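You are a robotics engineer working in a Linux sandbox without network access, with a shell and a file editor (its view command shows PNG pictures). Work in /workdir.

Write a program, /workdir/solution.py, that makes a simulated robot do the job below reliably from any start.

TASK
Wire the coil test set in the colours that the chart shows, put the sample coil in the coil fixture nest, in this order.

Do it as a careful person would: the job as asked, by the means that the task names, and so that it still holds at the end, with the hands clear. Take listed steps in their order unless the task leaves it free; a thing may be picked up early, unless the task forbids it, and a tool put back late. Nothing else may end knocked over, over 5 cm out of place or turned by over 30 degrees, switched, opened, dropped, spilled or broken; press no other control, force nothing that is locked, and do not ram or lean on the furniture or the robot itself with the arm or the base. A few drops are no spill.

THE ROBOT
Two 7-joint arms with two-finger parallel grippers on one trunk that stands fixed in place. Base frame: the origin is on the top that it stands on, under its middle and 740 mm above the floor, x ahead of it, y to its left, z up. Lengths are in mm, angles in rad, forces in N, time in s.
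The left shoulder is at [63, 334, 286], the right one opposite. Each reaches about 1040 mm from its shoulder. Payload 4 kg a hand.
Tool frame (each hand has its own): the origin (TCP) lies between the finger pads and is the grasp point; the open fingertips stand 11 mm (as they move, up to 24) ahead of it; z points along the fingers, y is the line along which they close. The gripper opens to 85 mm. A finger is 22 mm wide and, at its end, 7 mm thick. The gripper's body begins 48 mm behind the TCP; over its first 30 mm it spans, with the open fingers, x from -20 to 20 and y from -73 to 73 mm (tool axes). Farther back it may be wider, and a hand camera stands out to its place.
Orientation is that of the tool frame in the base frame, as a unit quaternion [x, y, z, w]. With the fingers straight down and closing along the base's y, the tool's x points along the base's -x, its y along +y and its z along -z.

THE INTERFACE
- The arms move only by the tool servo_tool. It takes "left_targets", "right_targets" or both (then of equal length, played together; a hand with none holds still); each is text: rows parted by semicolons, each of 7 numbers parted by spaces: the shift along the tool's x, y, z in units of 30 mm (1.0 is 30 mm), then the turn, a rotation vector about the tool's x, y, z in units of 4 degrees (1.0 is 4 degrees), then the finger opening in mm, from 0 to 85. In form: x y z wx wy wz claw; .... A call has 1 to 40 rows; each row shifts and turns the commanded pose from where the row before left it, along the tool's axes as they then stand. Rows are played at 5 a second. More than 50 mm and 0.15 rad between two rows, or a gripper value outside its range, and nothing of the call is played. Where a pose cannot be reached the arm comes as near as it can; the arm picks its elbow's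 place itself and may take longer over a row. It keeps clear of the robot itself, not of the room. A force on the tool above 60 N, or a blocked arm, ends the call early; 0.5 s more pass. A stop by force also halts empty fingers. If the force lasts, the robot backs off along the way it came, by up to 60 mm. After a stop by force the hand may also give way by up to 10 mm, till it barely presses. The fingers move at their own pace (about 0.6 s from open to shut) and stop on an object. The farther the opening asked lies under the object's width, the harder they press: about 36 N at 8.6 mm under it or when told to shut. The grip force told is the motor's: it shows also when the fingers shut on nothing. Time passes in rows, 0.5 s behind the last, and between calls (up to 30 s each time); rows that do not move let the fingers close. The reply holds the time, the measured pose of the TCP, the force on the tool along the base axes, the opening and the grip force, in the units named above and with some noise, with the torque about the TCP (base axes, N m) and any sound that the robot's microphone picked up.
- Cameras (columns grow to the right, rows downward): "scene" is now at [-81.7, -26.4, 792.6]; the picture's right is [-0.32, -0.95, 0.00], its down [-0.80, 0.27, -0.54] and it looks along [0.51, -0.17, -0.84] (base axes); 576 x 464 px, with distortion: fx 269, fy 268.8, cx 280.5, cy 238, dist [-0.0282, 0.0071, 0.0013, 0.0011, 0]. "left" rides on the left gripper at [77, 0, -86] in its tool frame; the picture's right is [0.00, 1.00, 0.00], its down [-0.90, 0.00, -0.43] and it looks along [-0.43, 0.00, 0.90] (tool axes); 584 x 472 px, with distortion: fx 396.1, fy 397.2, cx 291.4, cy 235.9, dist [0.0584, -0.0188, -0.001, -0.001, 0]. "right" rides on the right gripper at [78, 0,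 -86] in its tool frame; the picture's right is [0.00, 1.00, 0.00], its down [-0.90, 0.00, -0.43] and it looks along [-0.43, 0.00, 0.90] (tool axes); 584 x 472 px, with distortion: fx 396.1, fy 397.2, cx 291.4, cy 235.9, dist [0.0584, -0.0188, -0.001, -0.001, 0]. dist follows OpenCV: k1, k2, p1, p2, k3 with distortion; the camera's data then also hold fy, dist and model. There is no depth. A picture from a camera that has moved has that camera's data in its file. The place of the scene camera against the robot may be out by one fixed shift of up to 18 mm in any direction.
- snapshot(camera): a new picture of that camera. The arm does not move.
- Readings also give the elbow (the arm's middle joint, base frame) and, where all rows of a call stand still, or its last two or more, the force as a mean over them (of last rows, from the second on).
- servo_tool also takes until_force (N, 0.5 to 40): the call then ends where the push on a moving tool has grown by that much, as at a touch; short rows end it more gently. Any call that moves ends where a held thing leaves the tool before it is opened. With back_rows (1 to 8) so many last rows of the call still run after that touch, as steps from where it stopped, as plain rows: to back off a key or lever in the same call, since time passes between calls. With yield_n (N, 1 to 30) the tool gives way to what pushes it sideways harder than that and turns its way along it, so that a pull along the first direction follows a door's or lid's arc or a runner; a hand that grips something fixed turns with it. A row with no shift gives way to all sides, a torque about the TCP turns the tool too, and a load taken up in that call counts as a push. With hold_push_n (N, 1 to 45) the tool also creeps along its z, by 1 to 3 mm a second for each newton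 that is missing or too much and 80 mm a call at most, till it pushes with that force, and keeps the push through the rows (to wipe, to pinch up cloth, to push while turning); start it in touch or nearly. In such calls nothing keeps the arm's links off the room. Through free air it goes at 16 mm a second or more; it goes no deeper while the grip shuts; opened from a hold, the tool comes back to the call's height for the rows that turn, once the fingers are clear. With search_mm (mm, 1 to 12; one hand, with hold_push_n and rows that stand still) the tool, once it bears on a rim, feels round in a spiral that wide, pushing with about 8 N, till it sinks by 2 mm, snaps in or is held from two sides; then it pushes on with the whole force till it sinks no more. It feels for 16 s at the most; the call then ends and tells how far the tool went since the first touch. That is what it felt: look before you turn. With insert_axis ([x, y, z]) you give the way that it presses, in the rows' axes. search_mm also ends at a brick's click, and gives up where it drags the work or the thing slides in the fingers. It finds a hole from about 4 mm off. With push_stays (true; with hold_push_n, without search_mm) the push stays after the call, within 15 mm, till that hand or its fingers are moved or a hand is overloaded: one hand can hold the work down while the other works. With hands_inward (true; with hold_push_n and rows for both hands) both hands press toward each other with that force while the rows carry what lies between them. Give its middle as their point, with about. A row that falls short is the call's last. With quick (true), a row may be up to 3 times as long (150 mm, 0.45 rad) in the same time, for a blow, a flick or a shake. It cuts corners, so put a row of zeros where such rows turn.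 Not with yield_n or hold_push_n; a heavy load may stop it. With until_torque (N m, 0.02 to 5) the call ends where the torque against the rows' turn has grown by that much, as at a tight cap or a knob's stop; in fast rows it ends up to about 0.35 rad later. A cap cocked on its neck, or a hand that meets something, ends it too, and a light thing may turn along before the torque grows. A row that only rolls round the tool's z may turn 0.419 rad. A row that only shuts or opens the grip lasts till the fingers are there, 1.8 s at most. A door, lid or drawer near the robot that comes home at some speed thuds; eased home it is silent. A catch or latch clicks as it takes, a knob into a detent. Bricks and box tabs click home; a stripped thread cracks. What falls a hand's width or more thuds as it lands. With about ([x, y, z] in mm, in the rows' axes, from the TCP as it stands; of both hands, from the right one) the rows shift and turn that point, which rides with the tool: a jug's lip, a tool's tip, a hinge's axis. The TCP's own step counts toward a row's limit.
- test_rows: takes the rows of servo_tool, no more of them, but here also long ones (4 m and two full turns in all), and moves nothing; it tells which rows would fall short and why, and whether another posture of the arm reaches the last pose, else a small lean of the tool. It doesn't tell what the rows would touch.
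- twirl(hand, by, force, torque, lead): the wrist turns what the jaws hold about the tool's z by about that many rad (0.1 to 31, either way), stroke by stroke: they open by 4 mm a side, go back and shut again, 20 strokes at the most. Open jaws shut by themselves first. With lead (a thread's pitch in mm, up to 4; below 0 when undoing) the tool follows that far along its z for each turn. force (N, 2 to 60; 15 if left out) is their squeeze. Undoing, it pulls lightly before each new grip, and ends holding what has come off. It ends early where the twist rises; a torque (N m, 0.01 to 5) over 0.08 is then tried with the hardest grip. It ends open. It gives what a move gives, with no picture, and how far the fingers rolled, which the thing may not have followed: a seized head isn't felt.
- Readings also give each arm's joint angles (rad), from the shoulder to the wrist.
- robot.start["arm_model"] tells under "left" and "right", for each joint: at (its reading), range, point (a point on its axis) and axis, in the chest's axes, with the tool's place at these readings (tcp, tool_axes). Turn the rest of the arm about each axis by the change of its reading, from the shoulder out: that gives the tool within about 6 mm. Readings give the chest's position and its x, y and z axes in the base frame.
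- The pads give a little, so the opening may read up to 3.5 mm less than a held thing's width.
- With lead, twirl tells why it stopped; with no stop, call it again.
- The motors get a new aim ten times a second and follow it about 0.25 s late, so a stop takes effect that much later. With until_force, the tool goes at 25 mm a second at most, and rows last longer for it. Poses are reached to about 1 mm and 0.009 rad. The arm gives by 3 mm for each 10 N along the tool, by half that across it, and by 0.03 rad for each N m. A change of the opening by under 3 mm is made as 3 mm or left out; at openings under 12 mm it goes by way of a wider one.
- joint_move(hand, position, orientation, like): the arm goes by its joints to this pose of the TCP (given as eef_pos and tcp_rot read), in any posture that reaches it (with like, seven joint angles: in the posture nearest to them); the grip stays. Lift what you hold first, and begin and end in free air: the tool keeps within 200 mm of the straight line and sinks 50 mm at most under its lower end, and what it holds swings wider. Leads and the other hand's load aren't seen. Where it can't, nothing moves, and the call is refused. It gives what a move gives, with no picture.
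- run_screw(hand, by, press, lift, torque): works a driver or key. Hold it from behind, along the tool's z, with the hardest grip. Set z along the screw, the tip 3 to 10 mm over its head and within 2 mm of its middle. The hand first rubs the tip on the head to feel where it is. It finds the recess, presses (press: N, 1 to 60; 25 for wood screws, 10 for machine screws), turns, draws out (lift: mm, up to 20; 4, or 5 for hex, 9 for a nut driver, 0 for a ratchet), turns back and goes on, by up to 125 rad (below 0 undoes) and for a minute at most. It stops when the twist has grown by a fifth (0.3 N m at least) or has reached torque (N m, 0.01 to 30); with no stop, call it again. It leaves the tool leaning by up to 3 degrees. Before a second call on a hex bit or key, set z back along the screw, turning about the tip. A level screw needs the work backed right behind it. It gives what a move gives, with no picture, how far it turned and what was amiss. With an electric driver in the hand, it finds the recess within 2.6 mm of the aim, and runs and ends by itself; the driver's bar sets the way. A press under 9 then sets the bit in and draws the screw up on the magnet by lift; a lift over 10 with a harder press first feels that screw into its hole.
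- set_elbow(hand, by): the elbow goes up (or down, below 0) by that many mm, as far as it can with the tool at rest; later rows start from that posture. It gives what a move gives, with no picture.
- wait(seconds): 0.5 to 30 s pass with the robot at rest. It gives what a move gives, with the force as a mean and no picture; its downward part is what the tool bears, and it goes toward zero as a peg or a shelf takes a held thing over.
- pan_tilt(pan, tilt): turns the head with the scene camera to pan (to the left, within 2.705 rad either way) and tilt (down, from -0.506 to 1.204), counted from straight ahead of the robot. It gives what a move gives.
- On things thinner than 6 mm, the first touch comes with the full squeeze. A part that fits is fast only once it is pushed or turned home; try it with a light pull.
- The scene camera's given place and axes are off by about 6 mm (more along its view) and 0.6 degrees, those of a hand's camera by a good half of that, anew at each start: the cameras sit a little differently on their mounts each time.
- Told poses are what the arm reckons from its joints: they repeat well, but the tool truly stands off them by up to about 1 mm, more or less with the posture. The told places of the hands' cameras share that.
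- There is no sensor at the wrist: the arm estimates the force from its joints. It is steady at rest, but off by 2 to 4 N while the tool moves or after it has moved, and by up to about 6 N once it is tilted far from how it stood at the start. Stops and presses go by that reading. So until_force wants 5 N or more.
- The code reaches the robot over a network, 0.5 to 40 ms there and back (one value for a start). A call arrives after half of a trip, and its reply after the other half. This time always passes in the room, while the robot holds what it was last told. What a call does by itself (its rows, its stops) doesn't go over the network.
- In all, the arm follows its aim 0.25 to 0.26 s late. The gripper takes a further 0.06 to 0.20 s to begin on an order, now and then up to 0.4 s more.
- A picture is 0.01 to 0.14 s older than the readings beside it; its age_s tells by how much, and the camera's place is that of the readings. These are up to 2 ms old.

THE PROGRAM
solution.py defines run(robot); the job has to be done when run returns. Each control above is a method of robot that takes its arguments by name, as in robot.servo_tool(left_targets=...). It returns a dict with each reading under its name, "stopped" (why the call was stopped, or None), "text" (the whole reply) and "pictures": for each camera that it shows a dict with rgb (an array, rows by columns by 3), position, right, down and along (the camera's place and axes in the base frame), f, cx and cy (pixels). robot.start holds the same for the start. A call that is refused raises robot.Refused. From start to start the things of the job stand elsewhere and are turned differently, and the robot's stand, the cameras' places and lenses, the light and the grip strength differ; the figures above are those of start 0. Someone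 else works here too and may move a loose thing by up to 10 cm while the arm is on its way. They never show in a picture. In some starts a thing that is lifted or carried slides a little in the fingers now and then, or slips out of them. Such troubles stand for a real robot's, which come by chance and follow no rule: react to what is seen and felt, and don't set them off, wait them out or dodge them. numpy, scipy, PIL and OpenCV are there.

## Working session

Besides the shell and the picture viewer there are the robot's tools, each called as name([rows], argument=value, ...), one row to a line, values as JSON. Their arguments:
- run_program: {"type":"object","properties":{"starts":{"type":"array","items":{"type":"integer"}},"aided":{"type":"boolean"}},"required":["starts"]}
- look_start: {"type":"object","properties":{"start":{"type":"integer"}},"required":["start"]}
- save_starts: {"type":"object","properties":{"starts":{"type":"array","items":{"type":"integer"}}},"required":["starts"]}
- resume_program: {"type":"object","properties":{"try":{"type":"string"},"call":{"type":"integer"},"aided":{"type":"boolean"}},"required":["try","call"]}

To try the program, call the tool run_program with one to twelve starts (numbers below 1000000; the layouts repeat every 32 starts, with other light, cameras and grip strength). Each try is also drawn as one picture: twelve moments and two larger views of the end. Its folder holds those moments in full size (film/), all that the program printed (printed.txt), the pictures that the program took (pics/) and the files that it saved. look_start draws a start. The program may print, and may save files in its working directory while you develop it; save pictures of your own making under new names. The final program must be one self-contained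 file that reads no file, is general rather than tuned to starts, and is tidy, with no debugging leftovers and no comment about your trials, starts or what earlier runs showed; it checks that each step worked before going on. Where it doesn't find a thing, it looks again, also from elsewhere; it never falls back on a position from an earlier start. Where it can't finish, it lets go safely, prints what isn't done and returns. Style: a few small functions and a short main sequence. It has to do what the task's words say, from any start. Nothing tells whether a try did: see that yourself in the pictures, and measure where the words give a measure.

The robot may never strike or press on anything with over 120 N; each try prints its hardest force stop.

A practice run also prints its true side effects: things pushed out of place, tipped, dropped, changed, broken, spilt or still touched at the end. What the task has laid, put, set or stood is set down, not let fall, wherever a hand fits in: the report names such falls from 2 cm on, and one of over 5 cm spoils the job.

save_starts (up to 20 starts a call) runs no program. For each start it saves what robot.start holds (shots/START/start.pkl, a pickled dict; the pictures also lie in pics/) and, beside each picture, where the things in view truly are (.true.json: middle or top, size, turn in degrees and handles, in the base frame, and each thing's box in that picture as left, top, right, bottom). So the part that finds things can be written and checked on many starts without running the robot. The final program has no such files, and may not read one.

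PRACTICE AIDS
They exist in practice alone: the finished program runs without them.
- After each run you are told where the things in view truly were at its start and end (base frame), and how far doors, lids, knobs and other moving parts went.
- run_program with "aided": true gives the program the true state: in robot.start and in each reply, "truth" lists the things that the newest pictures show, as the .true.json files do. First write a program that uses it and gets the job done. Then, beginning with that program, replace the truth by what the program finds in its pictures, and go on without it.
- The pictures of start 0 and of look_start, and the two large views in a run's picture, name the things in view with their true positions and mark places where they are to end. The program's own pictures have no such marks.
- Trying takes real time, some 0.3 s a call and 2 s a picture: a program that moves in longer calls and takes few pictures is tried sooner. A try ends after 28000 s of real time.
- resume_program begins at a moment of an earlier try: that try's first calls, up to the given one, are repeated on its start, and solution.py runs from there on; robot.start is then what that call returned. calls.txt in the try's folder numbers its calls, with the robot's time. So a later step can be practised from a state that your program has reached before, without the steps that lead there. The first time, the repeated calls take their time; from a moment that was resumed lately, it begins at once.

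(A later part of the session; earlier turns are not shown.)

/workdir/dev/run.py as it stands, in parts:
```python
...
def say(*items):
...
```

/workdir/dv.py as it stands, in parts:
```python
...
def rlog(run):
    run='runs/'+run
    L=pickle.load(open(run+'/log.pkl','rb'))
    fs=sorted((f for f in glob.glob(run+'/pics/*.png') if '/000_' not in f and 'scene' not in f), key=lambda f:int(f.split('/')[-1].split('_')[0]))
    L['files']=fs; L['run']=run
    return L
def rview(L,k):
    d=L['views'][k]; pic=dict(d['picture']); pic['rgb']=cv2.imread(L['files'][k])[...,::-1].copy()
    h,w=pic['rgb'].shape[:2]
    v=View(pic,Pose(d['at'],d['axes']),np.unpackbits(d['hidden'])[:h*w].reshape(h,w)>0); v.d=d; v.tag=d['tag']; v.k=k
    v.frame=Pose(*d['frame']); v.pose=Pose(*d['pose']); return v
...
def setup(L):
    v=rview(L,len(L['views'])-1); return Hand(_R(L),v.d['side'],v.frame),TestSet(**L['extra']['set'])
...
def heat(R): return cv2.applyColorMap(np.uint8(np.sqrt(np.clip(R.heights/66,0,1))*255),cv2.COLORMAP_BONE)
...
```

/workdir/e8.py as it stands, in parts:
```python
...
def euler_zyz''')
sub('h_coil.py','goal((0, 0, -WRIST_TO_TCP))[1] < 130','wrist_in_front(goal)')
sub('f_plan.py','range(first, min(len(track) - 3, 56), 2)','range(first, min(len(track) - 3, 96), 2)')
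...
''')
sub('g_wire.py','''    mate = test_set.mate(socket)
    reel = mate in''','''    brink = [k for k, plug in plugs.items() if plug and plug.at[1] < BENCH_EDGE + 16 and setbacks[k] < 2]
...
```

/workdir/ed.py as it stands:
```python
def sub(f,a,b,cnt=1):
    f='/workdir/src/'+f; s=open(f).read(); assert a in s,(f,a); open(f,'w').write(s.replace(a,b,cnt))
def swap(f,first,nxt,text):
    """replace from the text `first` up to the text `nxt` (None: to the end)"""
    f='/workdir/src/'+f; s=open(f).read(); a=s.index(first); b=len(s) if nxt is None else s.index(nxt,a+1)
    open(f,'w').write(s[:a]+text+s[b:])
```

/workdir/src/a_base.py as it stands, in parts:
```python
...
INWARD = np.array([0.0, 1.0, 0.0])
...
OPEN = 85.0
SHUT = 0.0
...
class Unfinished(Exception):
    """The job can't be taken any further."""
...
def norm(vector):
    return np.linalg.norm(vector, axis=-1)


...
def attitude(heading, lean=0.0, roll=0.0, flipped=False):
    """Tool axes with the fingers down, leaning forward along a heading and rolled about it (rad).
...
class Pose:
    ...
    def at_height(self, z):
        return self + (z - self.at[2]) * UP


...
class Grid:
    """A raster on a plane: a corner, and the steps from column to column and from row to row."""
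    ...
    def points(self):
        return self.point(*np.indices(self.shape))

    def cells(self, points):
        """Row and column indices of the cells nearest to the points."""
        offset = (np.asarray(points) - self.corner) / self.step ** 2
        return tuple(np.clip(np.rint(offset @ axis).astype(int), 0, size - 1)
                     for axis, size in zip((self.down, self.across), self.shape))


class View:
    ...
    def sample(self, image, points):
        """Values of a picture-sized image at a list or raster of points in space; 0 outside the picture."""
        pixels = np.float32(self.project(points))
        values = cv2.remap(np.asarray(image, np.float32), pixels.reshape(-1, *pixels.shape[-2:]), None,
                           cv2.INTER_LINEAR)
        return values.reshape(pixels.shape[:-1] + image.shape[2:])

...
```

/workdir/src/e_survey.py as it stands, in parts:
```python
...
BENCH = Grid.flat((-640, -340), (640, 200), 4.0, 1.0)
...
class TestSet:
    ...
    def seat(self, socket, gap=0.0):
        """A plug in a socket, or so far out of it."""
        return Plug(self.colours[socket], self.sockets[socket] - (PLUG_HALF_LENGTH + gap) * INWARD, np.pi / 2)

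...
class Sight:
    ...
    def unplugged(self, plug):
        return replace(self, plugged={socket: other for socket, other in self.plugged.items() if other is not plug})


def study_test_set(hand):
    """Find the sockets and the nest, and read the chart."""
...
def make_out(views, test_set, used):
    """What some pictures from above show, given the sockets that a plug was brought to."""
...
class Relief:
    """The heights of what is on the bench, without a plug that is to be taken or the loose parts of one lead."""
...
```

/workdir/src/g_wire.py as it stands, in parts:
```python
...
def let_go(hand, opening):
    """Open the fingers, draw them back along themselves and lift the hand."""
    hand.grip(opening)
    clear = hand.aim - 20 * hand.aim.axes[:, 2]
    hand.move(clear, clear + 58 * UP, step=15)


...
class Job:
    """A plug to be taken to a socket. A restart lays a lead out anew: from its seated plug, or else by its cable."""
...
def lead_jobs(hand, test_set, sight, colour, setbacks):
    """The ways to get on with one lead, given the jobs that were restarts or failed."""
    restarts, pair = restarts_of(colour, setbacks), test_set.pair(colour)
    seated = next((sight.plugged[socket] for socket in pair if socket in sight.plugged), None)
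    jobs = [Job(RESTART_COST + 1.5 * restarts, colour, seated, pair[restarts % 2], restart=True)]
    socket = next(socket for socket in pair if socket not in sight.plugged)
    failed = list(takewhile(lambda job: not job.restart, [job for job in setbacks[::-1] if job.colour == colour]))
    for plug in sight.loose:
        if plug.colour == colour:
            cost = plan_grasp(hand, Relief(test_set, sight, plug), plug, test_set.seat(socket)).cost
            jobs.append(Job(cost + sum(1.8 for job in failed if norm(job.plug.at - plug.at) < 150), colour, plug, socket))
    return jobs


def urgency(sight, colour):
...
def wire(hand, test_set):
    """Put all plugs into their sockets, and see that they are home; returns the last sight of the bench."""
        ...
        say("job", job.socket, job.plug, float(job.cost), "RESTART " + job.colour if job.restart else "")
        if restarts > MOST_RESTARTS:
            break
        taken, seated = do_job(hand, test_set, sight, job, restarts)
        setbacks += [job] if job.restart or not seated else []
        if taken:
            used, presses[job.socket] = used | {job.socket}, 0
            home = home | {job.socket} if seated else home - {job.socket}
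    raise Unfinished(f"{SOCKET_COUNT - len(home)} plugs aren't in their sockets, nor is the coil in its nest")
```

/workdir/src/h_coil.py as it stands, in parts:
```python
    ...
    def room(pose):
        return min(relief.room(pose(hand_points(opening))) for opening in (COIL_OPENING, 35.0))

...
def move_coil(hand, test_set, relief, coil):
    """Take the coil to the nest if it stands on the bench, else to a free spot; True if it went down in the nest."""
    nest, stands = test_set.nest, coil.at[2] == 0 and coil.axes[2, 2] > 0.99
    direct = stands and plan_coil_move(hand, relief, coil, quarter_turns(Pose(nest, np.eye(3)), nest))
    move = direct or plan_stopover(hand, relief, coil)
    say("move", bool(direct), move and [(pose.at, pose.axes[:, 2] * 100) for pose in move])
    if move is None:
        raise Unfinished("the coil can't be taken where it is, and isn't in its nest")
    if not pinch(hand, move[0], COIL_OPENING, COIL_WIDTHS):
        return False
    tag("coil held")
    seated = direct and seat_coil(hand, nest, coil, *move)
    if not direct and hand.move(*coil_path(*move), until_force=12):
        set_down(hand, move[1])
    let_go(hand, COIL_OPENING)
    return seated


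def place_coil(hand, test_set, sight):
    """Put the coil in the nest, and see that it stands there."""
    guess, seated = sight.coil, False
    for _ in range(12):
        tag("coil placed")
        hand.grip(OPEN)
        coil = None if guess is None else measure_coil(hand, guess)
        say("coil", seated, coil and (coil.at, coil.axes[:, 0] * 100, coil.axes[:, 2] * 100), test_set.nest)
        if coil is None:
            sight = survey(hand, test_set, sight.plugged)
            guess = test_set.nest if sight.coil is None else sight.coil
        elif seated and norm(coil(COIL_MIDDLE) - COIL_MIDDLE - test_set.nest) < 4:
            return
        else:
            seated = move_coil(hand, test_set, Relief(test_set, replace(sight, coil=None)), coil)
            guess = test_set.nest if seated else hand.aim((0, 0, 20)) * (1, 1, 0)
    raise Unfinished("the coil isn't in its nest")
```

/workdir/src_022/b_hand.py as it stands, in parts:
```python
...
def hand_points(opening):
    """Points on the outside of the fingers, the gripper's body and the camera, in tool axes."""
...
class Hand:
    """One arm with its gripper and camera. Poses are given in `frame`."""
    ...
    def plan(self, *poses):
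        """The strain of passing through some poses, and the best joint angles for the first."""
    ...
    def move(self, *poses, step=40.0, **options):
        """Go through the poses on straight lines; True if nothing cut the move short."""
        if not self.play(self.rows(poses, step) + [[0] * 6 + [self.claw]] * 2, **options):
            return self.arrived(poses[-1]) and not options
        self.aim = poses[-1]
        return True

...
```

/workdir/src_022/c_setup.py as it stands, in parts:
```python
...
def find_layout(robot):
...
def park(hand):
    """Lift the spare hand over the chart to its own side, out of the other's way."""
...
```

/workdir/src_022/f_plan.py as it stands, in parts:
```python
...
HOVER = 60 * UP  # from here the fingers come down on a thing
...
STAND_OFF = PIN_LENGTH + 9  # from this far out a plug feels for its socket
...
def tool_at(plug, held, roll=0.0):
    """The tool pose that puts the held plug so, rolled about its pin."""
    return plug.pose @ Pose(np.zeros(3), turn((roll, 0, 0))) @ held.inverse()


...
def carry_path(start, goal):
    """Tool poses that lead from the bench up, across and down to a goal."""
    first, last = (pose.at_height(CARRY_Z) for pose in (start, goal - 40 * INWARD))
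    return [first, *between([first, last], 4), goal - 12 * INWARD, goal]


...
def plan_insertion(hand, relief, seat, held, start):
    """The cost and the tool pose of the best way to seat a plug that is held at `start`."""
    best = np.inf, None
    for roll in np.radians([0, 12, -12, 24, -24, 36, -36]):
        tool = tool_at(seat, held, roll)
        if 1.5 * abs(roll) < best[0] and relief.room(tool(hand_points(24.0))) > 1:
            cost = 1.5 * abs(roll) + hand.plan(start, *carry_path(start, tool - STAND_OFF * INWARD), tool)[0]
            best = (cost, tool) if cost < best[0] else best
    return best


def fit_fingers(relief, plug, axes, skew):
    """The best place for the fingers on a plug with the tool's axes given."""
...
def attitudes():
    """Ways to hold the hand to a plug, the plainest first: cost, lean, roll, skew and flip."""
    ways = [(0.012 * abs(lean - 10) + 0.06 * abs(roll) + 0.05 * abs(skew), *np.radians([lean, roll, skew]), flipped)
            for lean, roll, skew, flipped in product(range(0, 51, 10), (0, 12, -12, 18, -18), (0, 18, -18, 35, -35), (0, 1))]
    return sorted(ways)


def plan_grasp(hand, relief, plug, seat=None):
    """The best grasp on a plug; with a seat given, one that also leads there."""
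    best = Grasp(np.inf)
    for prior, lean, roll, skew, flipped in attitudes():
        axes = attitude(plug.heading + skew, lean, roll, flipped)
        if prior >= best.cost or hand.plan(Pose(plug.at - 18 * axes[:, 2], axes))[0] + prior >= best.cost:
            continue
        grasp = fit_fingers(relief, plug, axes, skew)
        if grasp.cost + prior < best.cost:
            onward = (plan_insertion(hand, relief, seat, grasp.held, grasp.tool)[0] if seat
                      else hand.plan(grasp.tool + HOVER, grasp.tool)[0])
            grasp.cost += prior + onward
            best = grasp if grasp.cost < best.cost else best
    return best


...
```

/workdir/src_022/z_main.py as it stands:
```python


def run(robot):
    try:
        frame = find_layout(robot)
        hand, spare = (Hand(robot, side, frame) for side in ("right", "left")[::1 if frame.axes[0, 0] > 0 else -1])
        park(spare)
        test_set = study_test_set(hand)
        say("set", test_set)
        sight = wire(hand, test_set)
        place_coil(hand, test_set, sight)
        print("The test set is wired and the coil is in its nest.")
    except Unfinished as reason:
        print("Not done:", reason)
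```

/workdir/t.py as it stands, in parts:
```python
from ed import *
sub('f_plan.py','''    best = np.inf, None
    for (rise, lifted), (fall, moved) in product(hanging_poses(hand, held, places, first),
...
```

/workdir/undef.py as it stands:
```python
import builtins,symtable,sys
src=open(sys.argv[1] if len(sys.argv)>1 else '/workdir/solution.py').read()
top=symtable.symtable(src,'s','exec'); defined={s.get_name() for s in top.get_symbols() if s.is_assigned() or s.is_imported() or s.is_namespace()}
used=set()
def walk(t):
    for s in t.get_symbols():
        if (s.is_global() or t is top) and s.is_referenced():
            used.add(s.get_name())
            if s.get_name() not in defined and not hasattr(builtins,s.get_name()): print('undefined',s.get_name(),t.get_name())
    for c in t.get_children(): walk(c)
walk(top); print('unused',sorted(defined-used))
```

View /workdir/v/a.png

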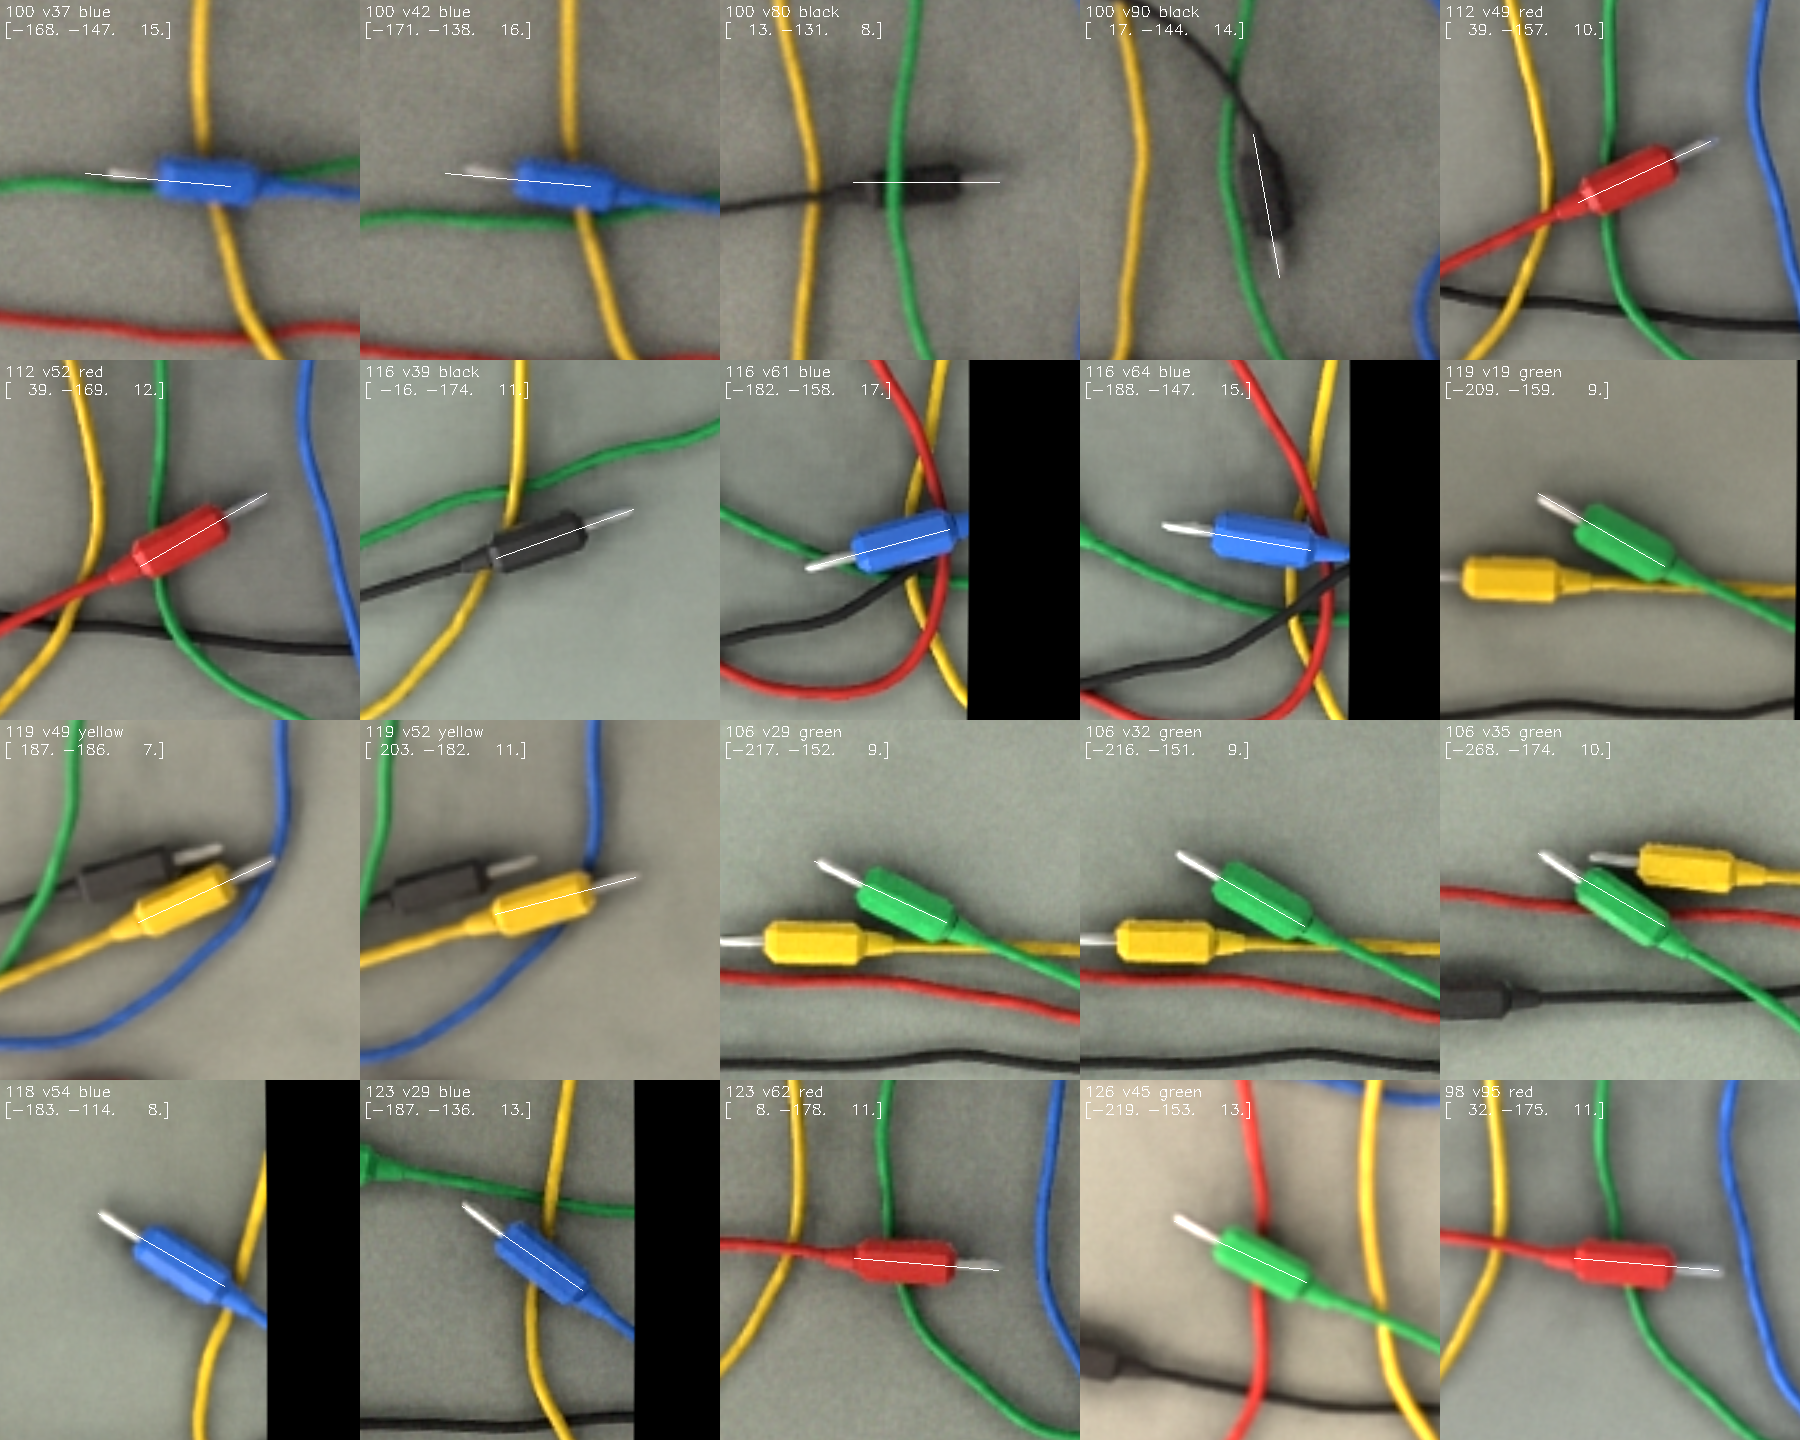

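```bash
cd /workdir && python3 - <<'EOF'
from ed import *
sub('g_wire.py','''            cost = plan_grasp(hand, Relief(test_set, sight, plug), plug, test_set.seat(socket)).cost
            jobs.append(Job(cost + sum(1.8 for job in failed if norm(job.plug.at - plug.at) < 150), colour, plug, socket))
''','''            cost = plan_grasp(hand, Relief(test_set, sight, plug), plug, test_set.seat(socket)).cost
            cost = min(cost, 2.0 if seated else 3.0)  # what seems shut in from afar is still worth a close look
            cost += sum(1.8 for job in failed if norm(job.plug.at - plug.at) < 150)
            jobs.append(Job(cost, colour, plug, socket))
''')
EOF
./build.sh dev/log.py dev/run.py; cat > t8.py <<'EOF'
from dv import *
L=rlog('022_start116'); hand,ts=setup(L)
vs=[rview(L,j) for j in range(36,39)]
s=make_out(vs,ts,[0,1,2,3,5]); p=s.plugged[0]
R=Relief(ts,s.unplugged(p),without='black')
print(plan_grasp(hand,R,p,ts.seat(0)).cost,plan_grasp(hand,R,p).cost)
g=Grid((-480,40,4),(0.33,0,0),(0,-0.33,0),700,600)
v=min(vs,key=lambda v:v.camera.at[0])
im=np.uint8(np.clip(1.4*v.sample(v.rgb,g.points()),0,255))[...,::-1].copy()
cv2.imwrite('v/a.png',np.hstack([im,heat(R)[BENCH.cells(g.points())]]))
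EOF
python3 t8.py
```

```text
inf inf
```

View /workdir/v/a.png

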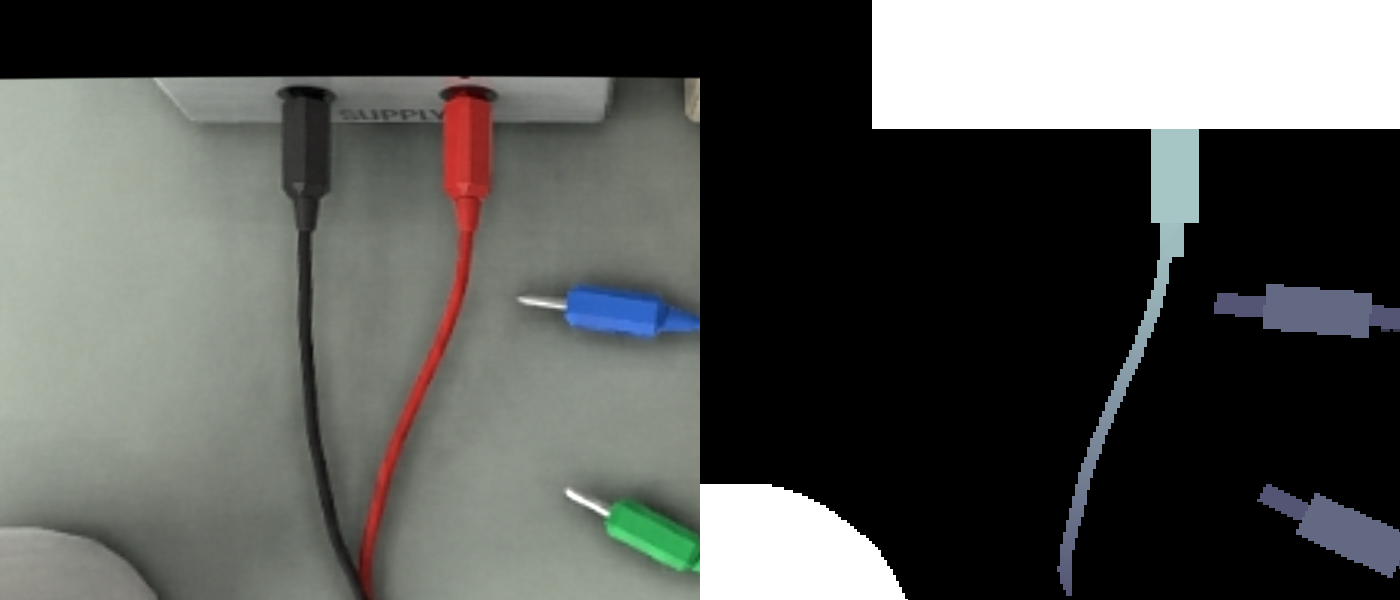

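```bash
cd /workdir && cat >> t8.py <<'EOF'
print(ts.posts)
for lean in range(0,51,10):
    print(lean,[(roll,fl,round(hand.plan(Pose(p.at-18*a[:,2],a))[0],1)) for roll in (0,12,-12,18,-18,30,-30,40,-40) for fl in (0,1) for a in [attitude(np.pi/2,np.radians(lean),np.radians(roll),fl)] if hand.plan(Pose(p.at-18*a[:,2],a))[0]<9])
for prior, lean, roll, skew, flipped in attitudes():
    axes = attitude(p.heading + skew, lean, roll, flipped)
    if hand.plan(Pose(p.at - 18 * axes[:, 2], axes))[0]<np.inf:
        g=fit_fingers(R,p,axes,skew)
        if g.cost<9: print(np.degrees([lean,roll,skew]),flipped,g.cost,hand.plan(g.tool+HOVER)[0],hand.plan(g.tool)[0],hand.plan(g.tool+HOVER,g.tool)[0])
EOF
python3 t8.py | head -40
```

```text
inf inf
[(array([-468.2, -179.5,    0. ]), 52.0), (array([-527.8,  150.7,    0. ]), 70.0)]
0 [(30, 0, np.float64(0.3)), (30, 1, np.float64(0.3)), (40, 0, np.float64(0.0)), (40, 1, np.float64(0.0))]
10 [(30, 0, np.float64(0.7)), (30, 1, np.float64(0.7)), (40, 0, np.float64(0.1)), (40, 1, np.float64(0.1))]
20 [(40, 0, np.float64(0.4)), (40, 1, np.float64(0.4))]
30 [(40, 0, np.float64(0.7)), (40, 1, np.float64(0.7))]
40 [(40, 0, np.float64(0.9)), (40, 1, np.float64(0.9))]
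50 [(40, 0, np.float64(1.0)), (40, 1, np.float64(1.0))]
```

```bash
cd /workdir && python3 - <<'EOF'
from ed import *
swap('f_plan.py','    ways = [(0.012','def plan_grasp','''    angles = product(range(0, 51, 10), (0, 12, -12, 18, -18, 33, -33), (0, 18, -18, 35, -35))
    return sorted((0.012 * abs(lean - 10) + 0.06 * abs(roll) + 0.05 * abs(skew), *np.radians([lean, roll, skew]), flipped)
                  for lean, roll, skew in angles for flipped in (False, True))


''')
open('src/z_main.py','w').write('''

# ---------------------------------------------------------------- the job

def release(hand):
    """Lower whatever the hand still holds till it bears, and let go of it."""
    if hand.claw == SHUT:
        hand.aim = hand.pose
        hand.move(hand.aim.at_height(20.0), until_force=7)
        let_go(hand, min(hand.width + 14, OPEN))


def run(robot):
    hand, undone = None, "the test set isn't wired and the coil isn't in its nest"
    try:
        frame = find_layout(robot)
        hand, spare = (Hand(robot, side, frame) for side in ("right", "left")[::1 if frame.axes[0, 0] > 0 else -1])
        park(spare)
        test_set = study_test_set(hand)
        say("set", test_set)
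        sight = wire(hand, test_set)
        undone = "the coil isn't in its nest"
        place_coil(hand, test_set, sight)
        print("The test set is wired and the coil is in its nest.")
    except (Unfinished, robot.Refused) as reason:
        print(f"Not done: {undone} ({reason}).")
        if hand:
            release(hand)
''')
sub('h_coil.py',"the coil can't be taken where it is, and isn't in its nest","no grasp was found on it")
sub('h_coil.py','''raise Unfinished("the coil isn't in its nest")''','''raise Unfinished("it wasn't found" if coil is None else "it wouldn't go in")''')
sub('g_wire.py',"plugs aren't in their sockets, nor is the coil in its nest","plugs aren't in their sockets")
EOF
./build.sh dev/log.py dev/run.py; python3 undef.py; python3 t8.py | head -1
```

```text
unused []
inf 2.481075431881354
```

```bash
cd /workdir && cat >> t8.py <<'EOF'
print('----')
g=plan_grasp(hand,R,p); print(g.held.at,g.tool.axes[:,2]*100)
for roll in (24,30,36,42,48):
    tool=tool_at(ts.seat(0),g.held,np.radians(roll)); path=[g.tool,*carry_path(g.tool,tool-STAND_OFF*INWARD),tool]
    print(roll,round(R.room(tool(hand_points(24.))),1),[round(float(hand.plan(q)[0]),1) for q in path],hand.plan(*path)[0])
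for i,(n,kw,r) in enumerate(L['calls']):
    if 146<i<166 and 'search_mm' in kw: print(i, hand.frame.axes.T@Rotation.from_quat(r['right_tcp_rot']).as_matrix()[:,2]*100)
EOF
python3 t8.py | sed -n '/----/,$p'
```

```text
----
[-4.   0.  19.9] [-53.6  17.4 -82.6]
24 8.5 [0.5, 0.4, 0.6, 0.9, inf, inf, inf, inf, inf] inf
30 4.0 [0.5, 0.4, 0.5, 0.7, 0.8, 0.9, 0.9, 0.9, 0.7] 0.9318641566611093
36 -0.6 [0.5, 0.4, 0.5, 0.5, 0.5, 0.5, 0.5, 0.4, 0.3] 0.5010754318813538
42 -5.3 [0.5, 0.4, 0.4, 0.3, 0.3, 0.2, 0.2, 0.1, 0.1] 0.5010754318813538
48 -10.1 [0.5, 0.4, 0.3, 0.2, 0.1, 0.0, 0.0, 0.0, 0.0] 0.5010754318813538
155 [-58.4  14.7 -79.8]
```

```bash
cd /workdir && python3 - <<'EOF'
from ed import *
sub('f_plan.py','np.radians([0, 12, -12, 24, -24, 36, -36])','np.radians([0, 12, -12, 24, -24, 30, -30, 36, -36])')
EOF
./build.sh dev/log.py dev/run.py; python3 undef.py; python3 t8.py | head -1; cp -r src src_024
```

```text
unused []
3.6972623200585577 2.481075431881354
```

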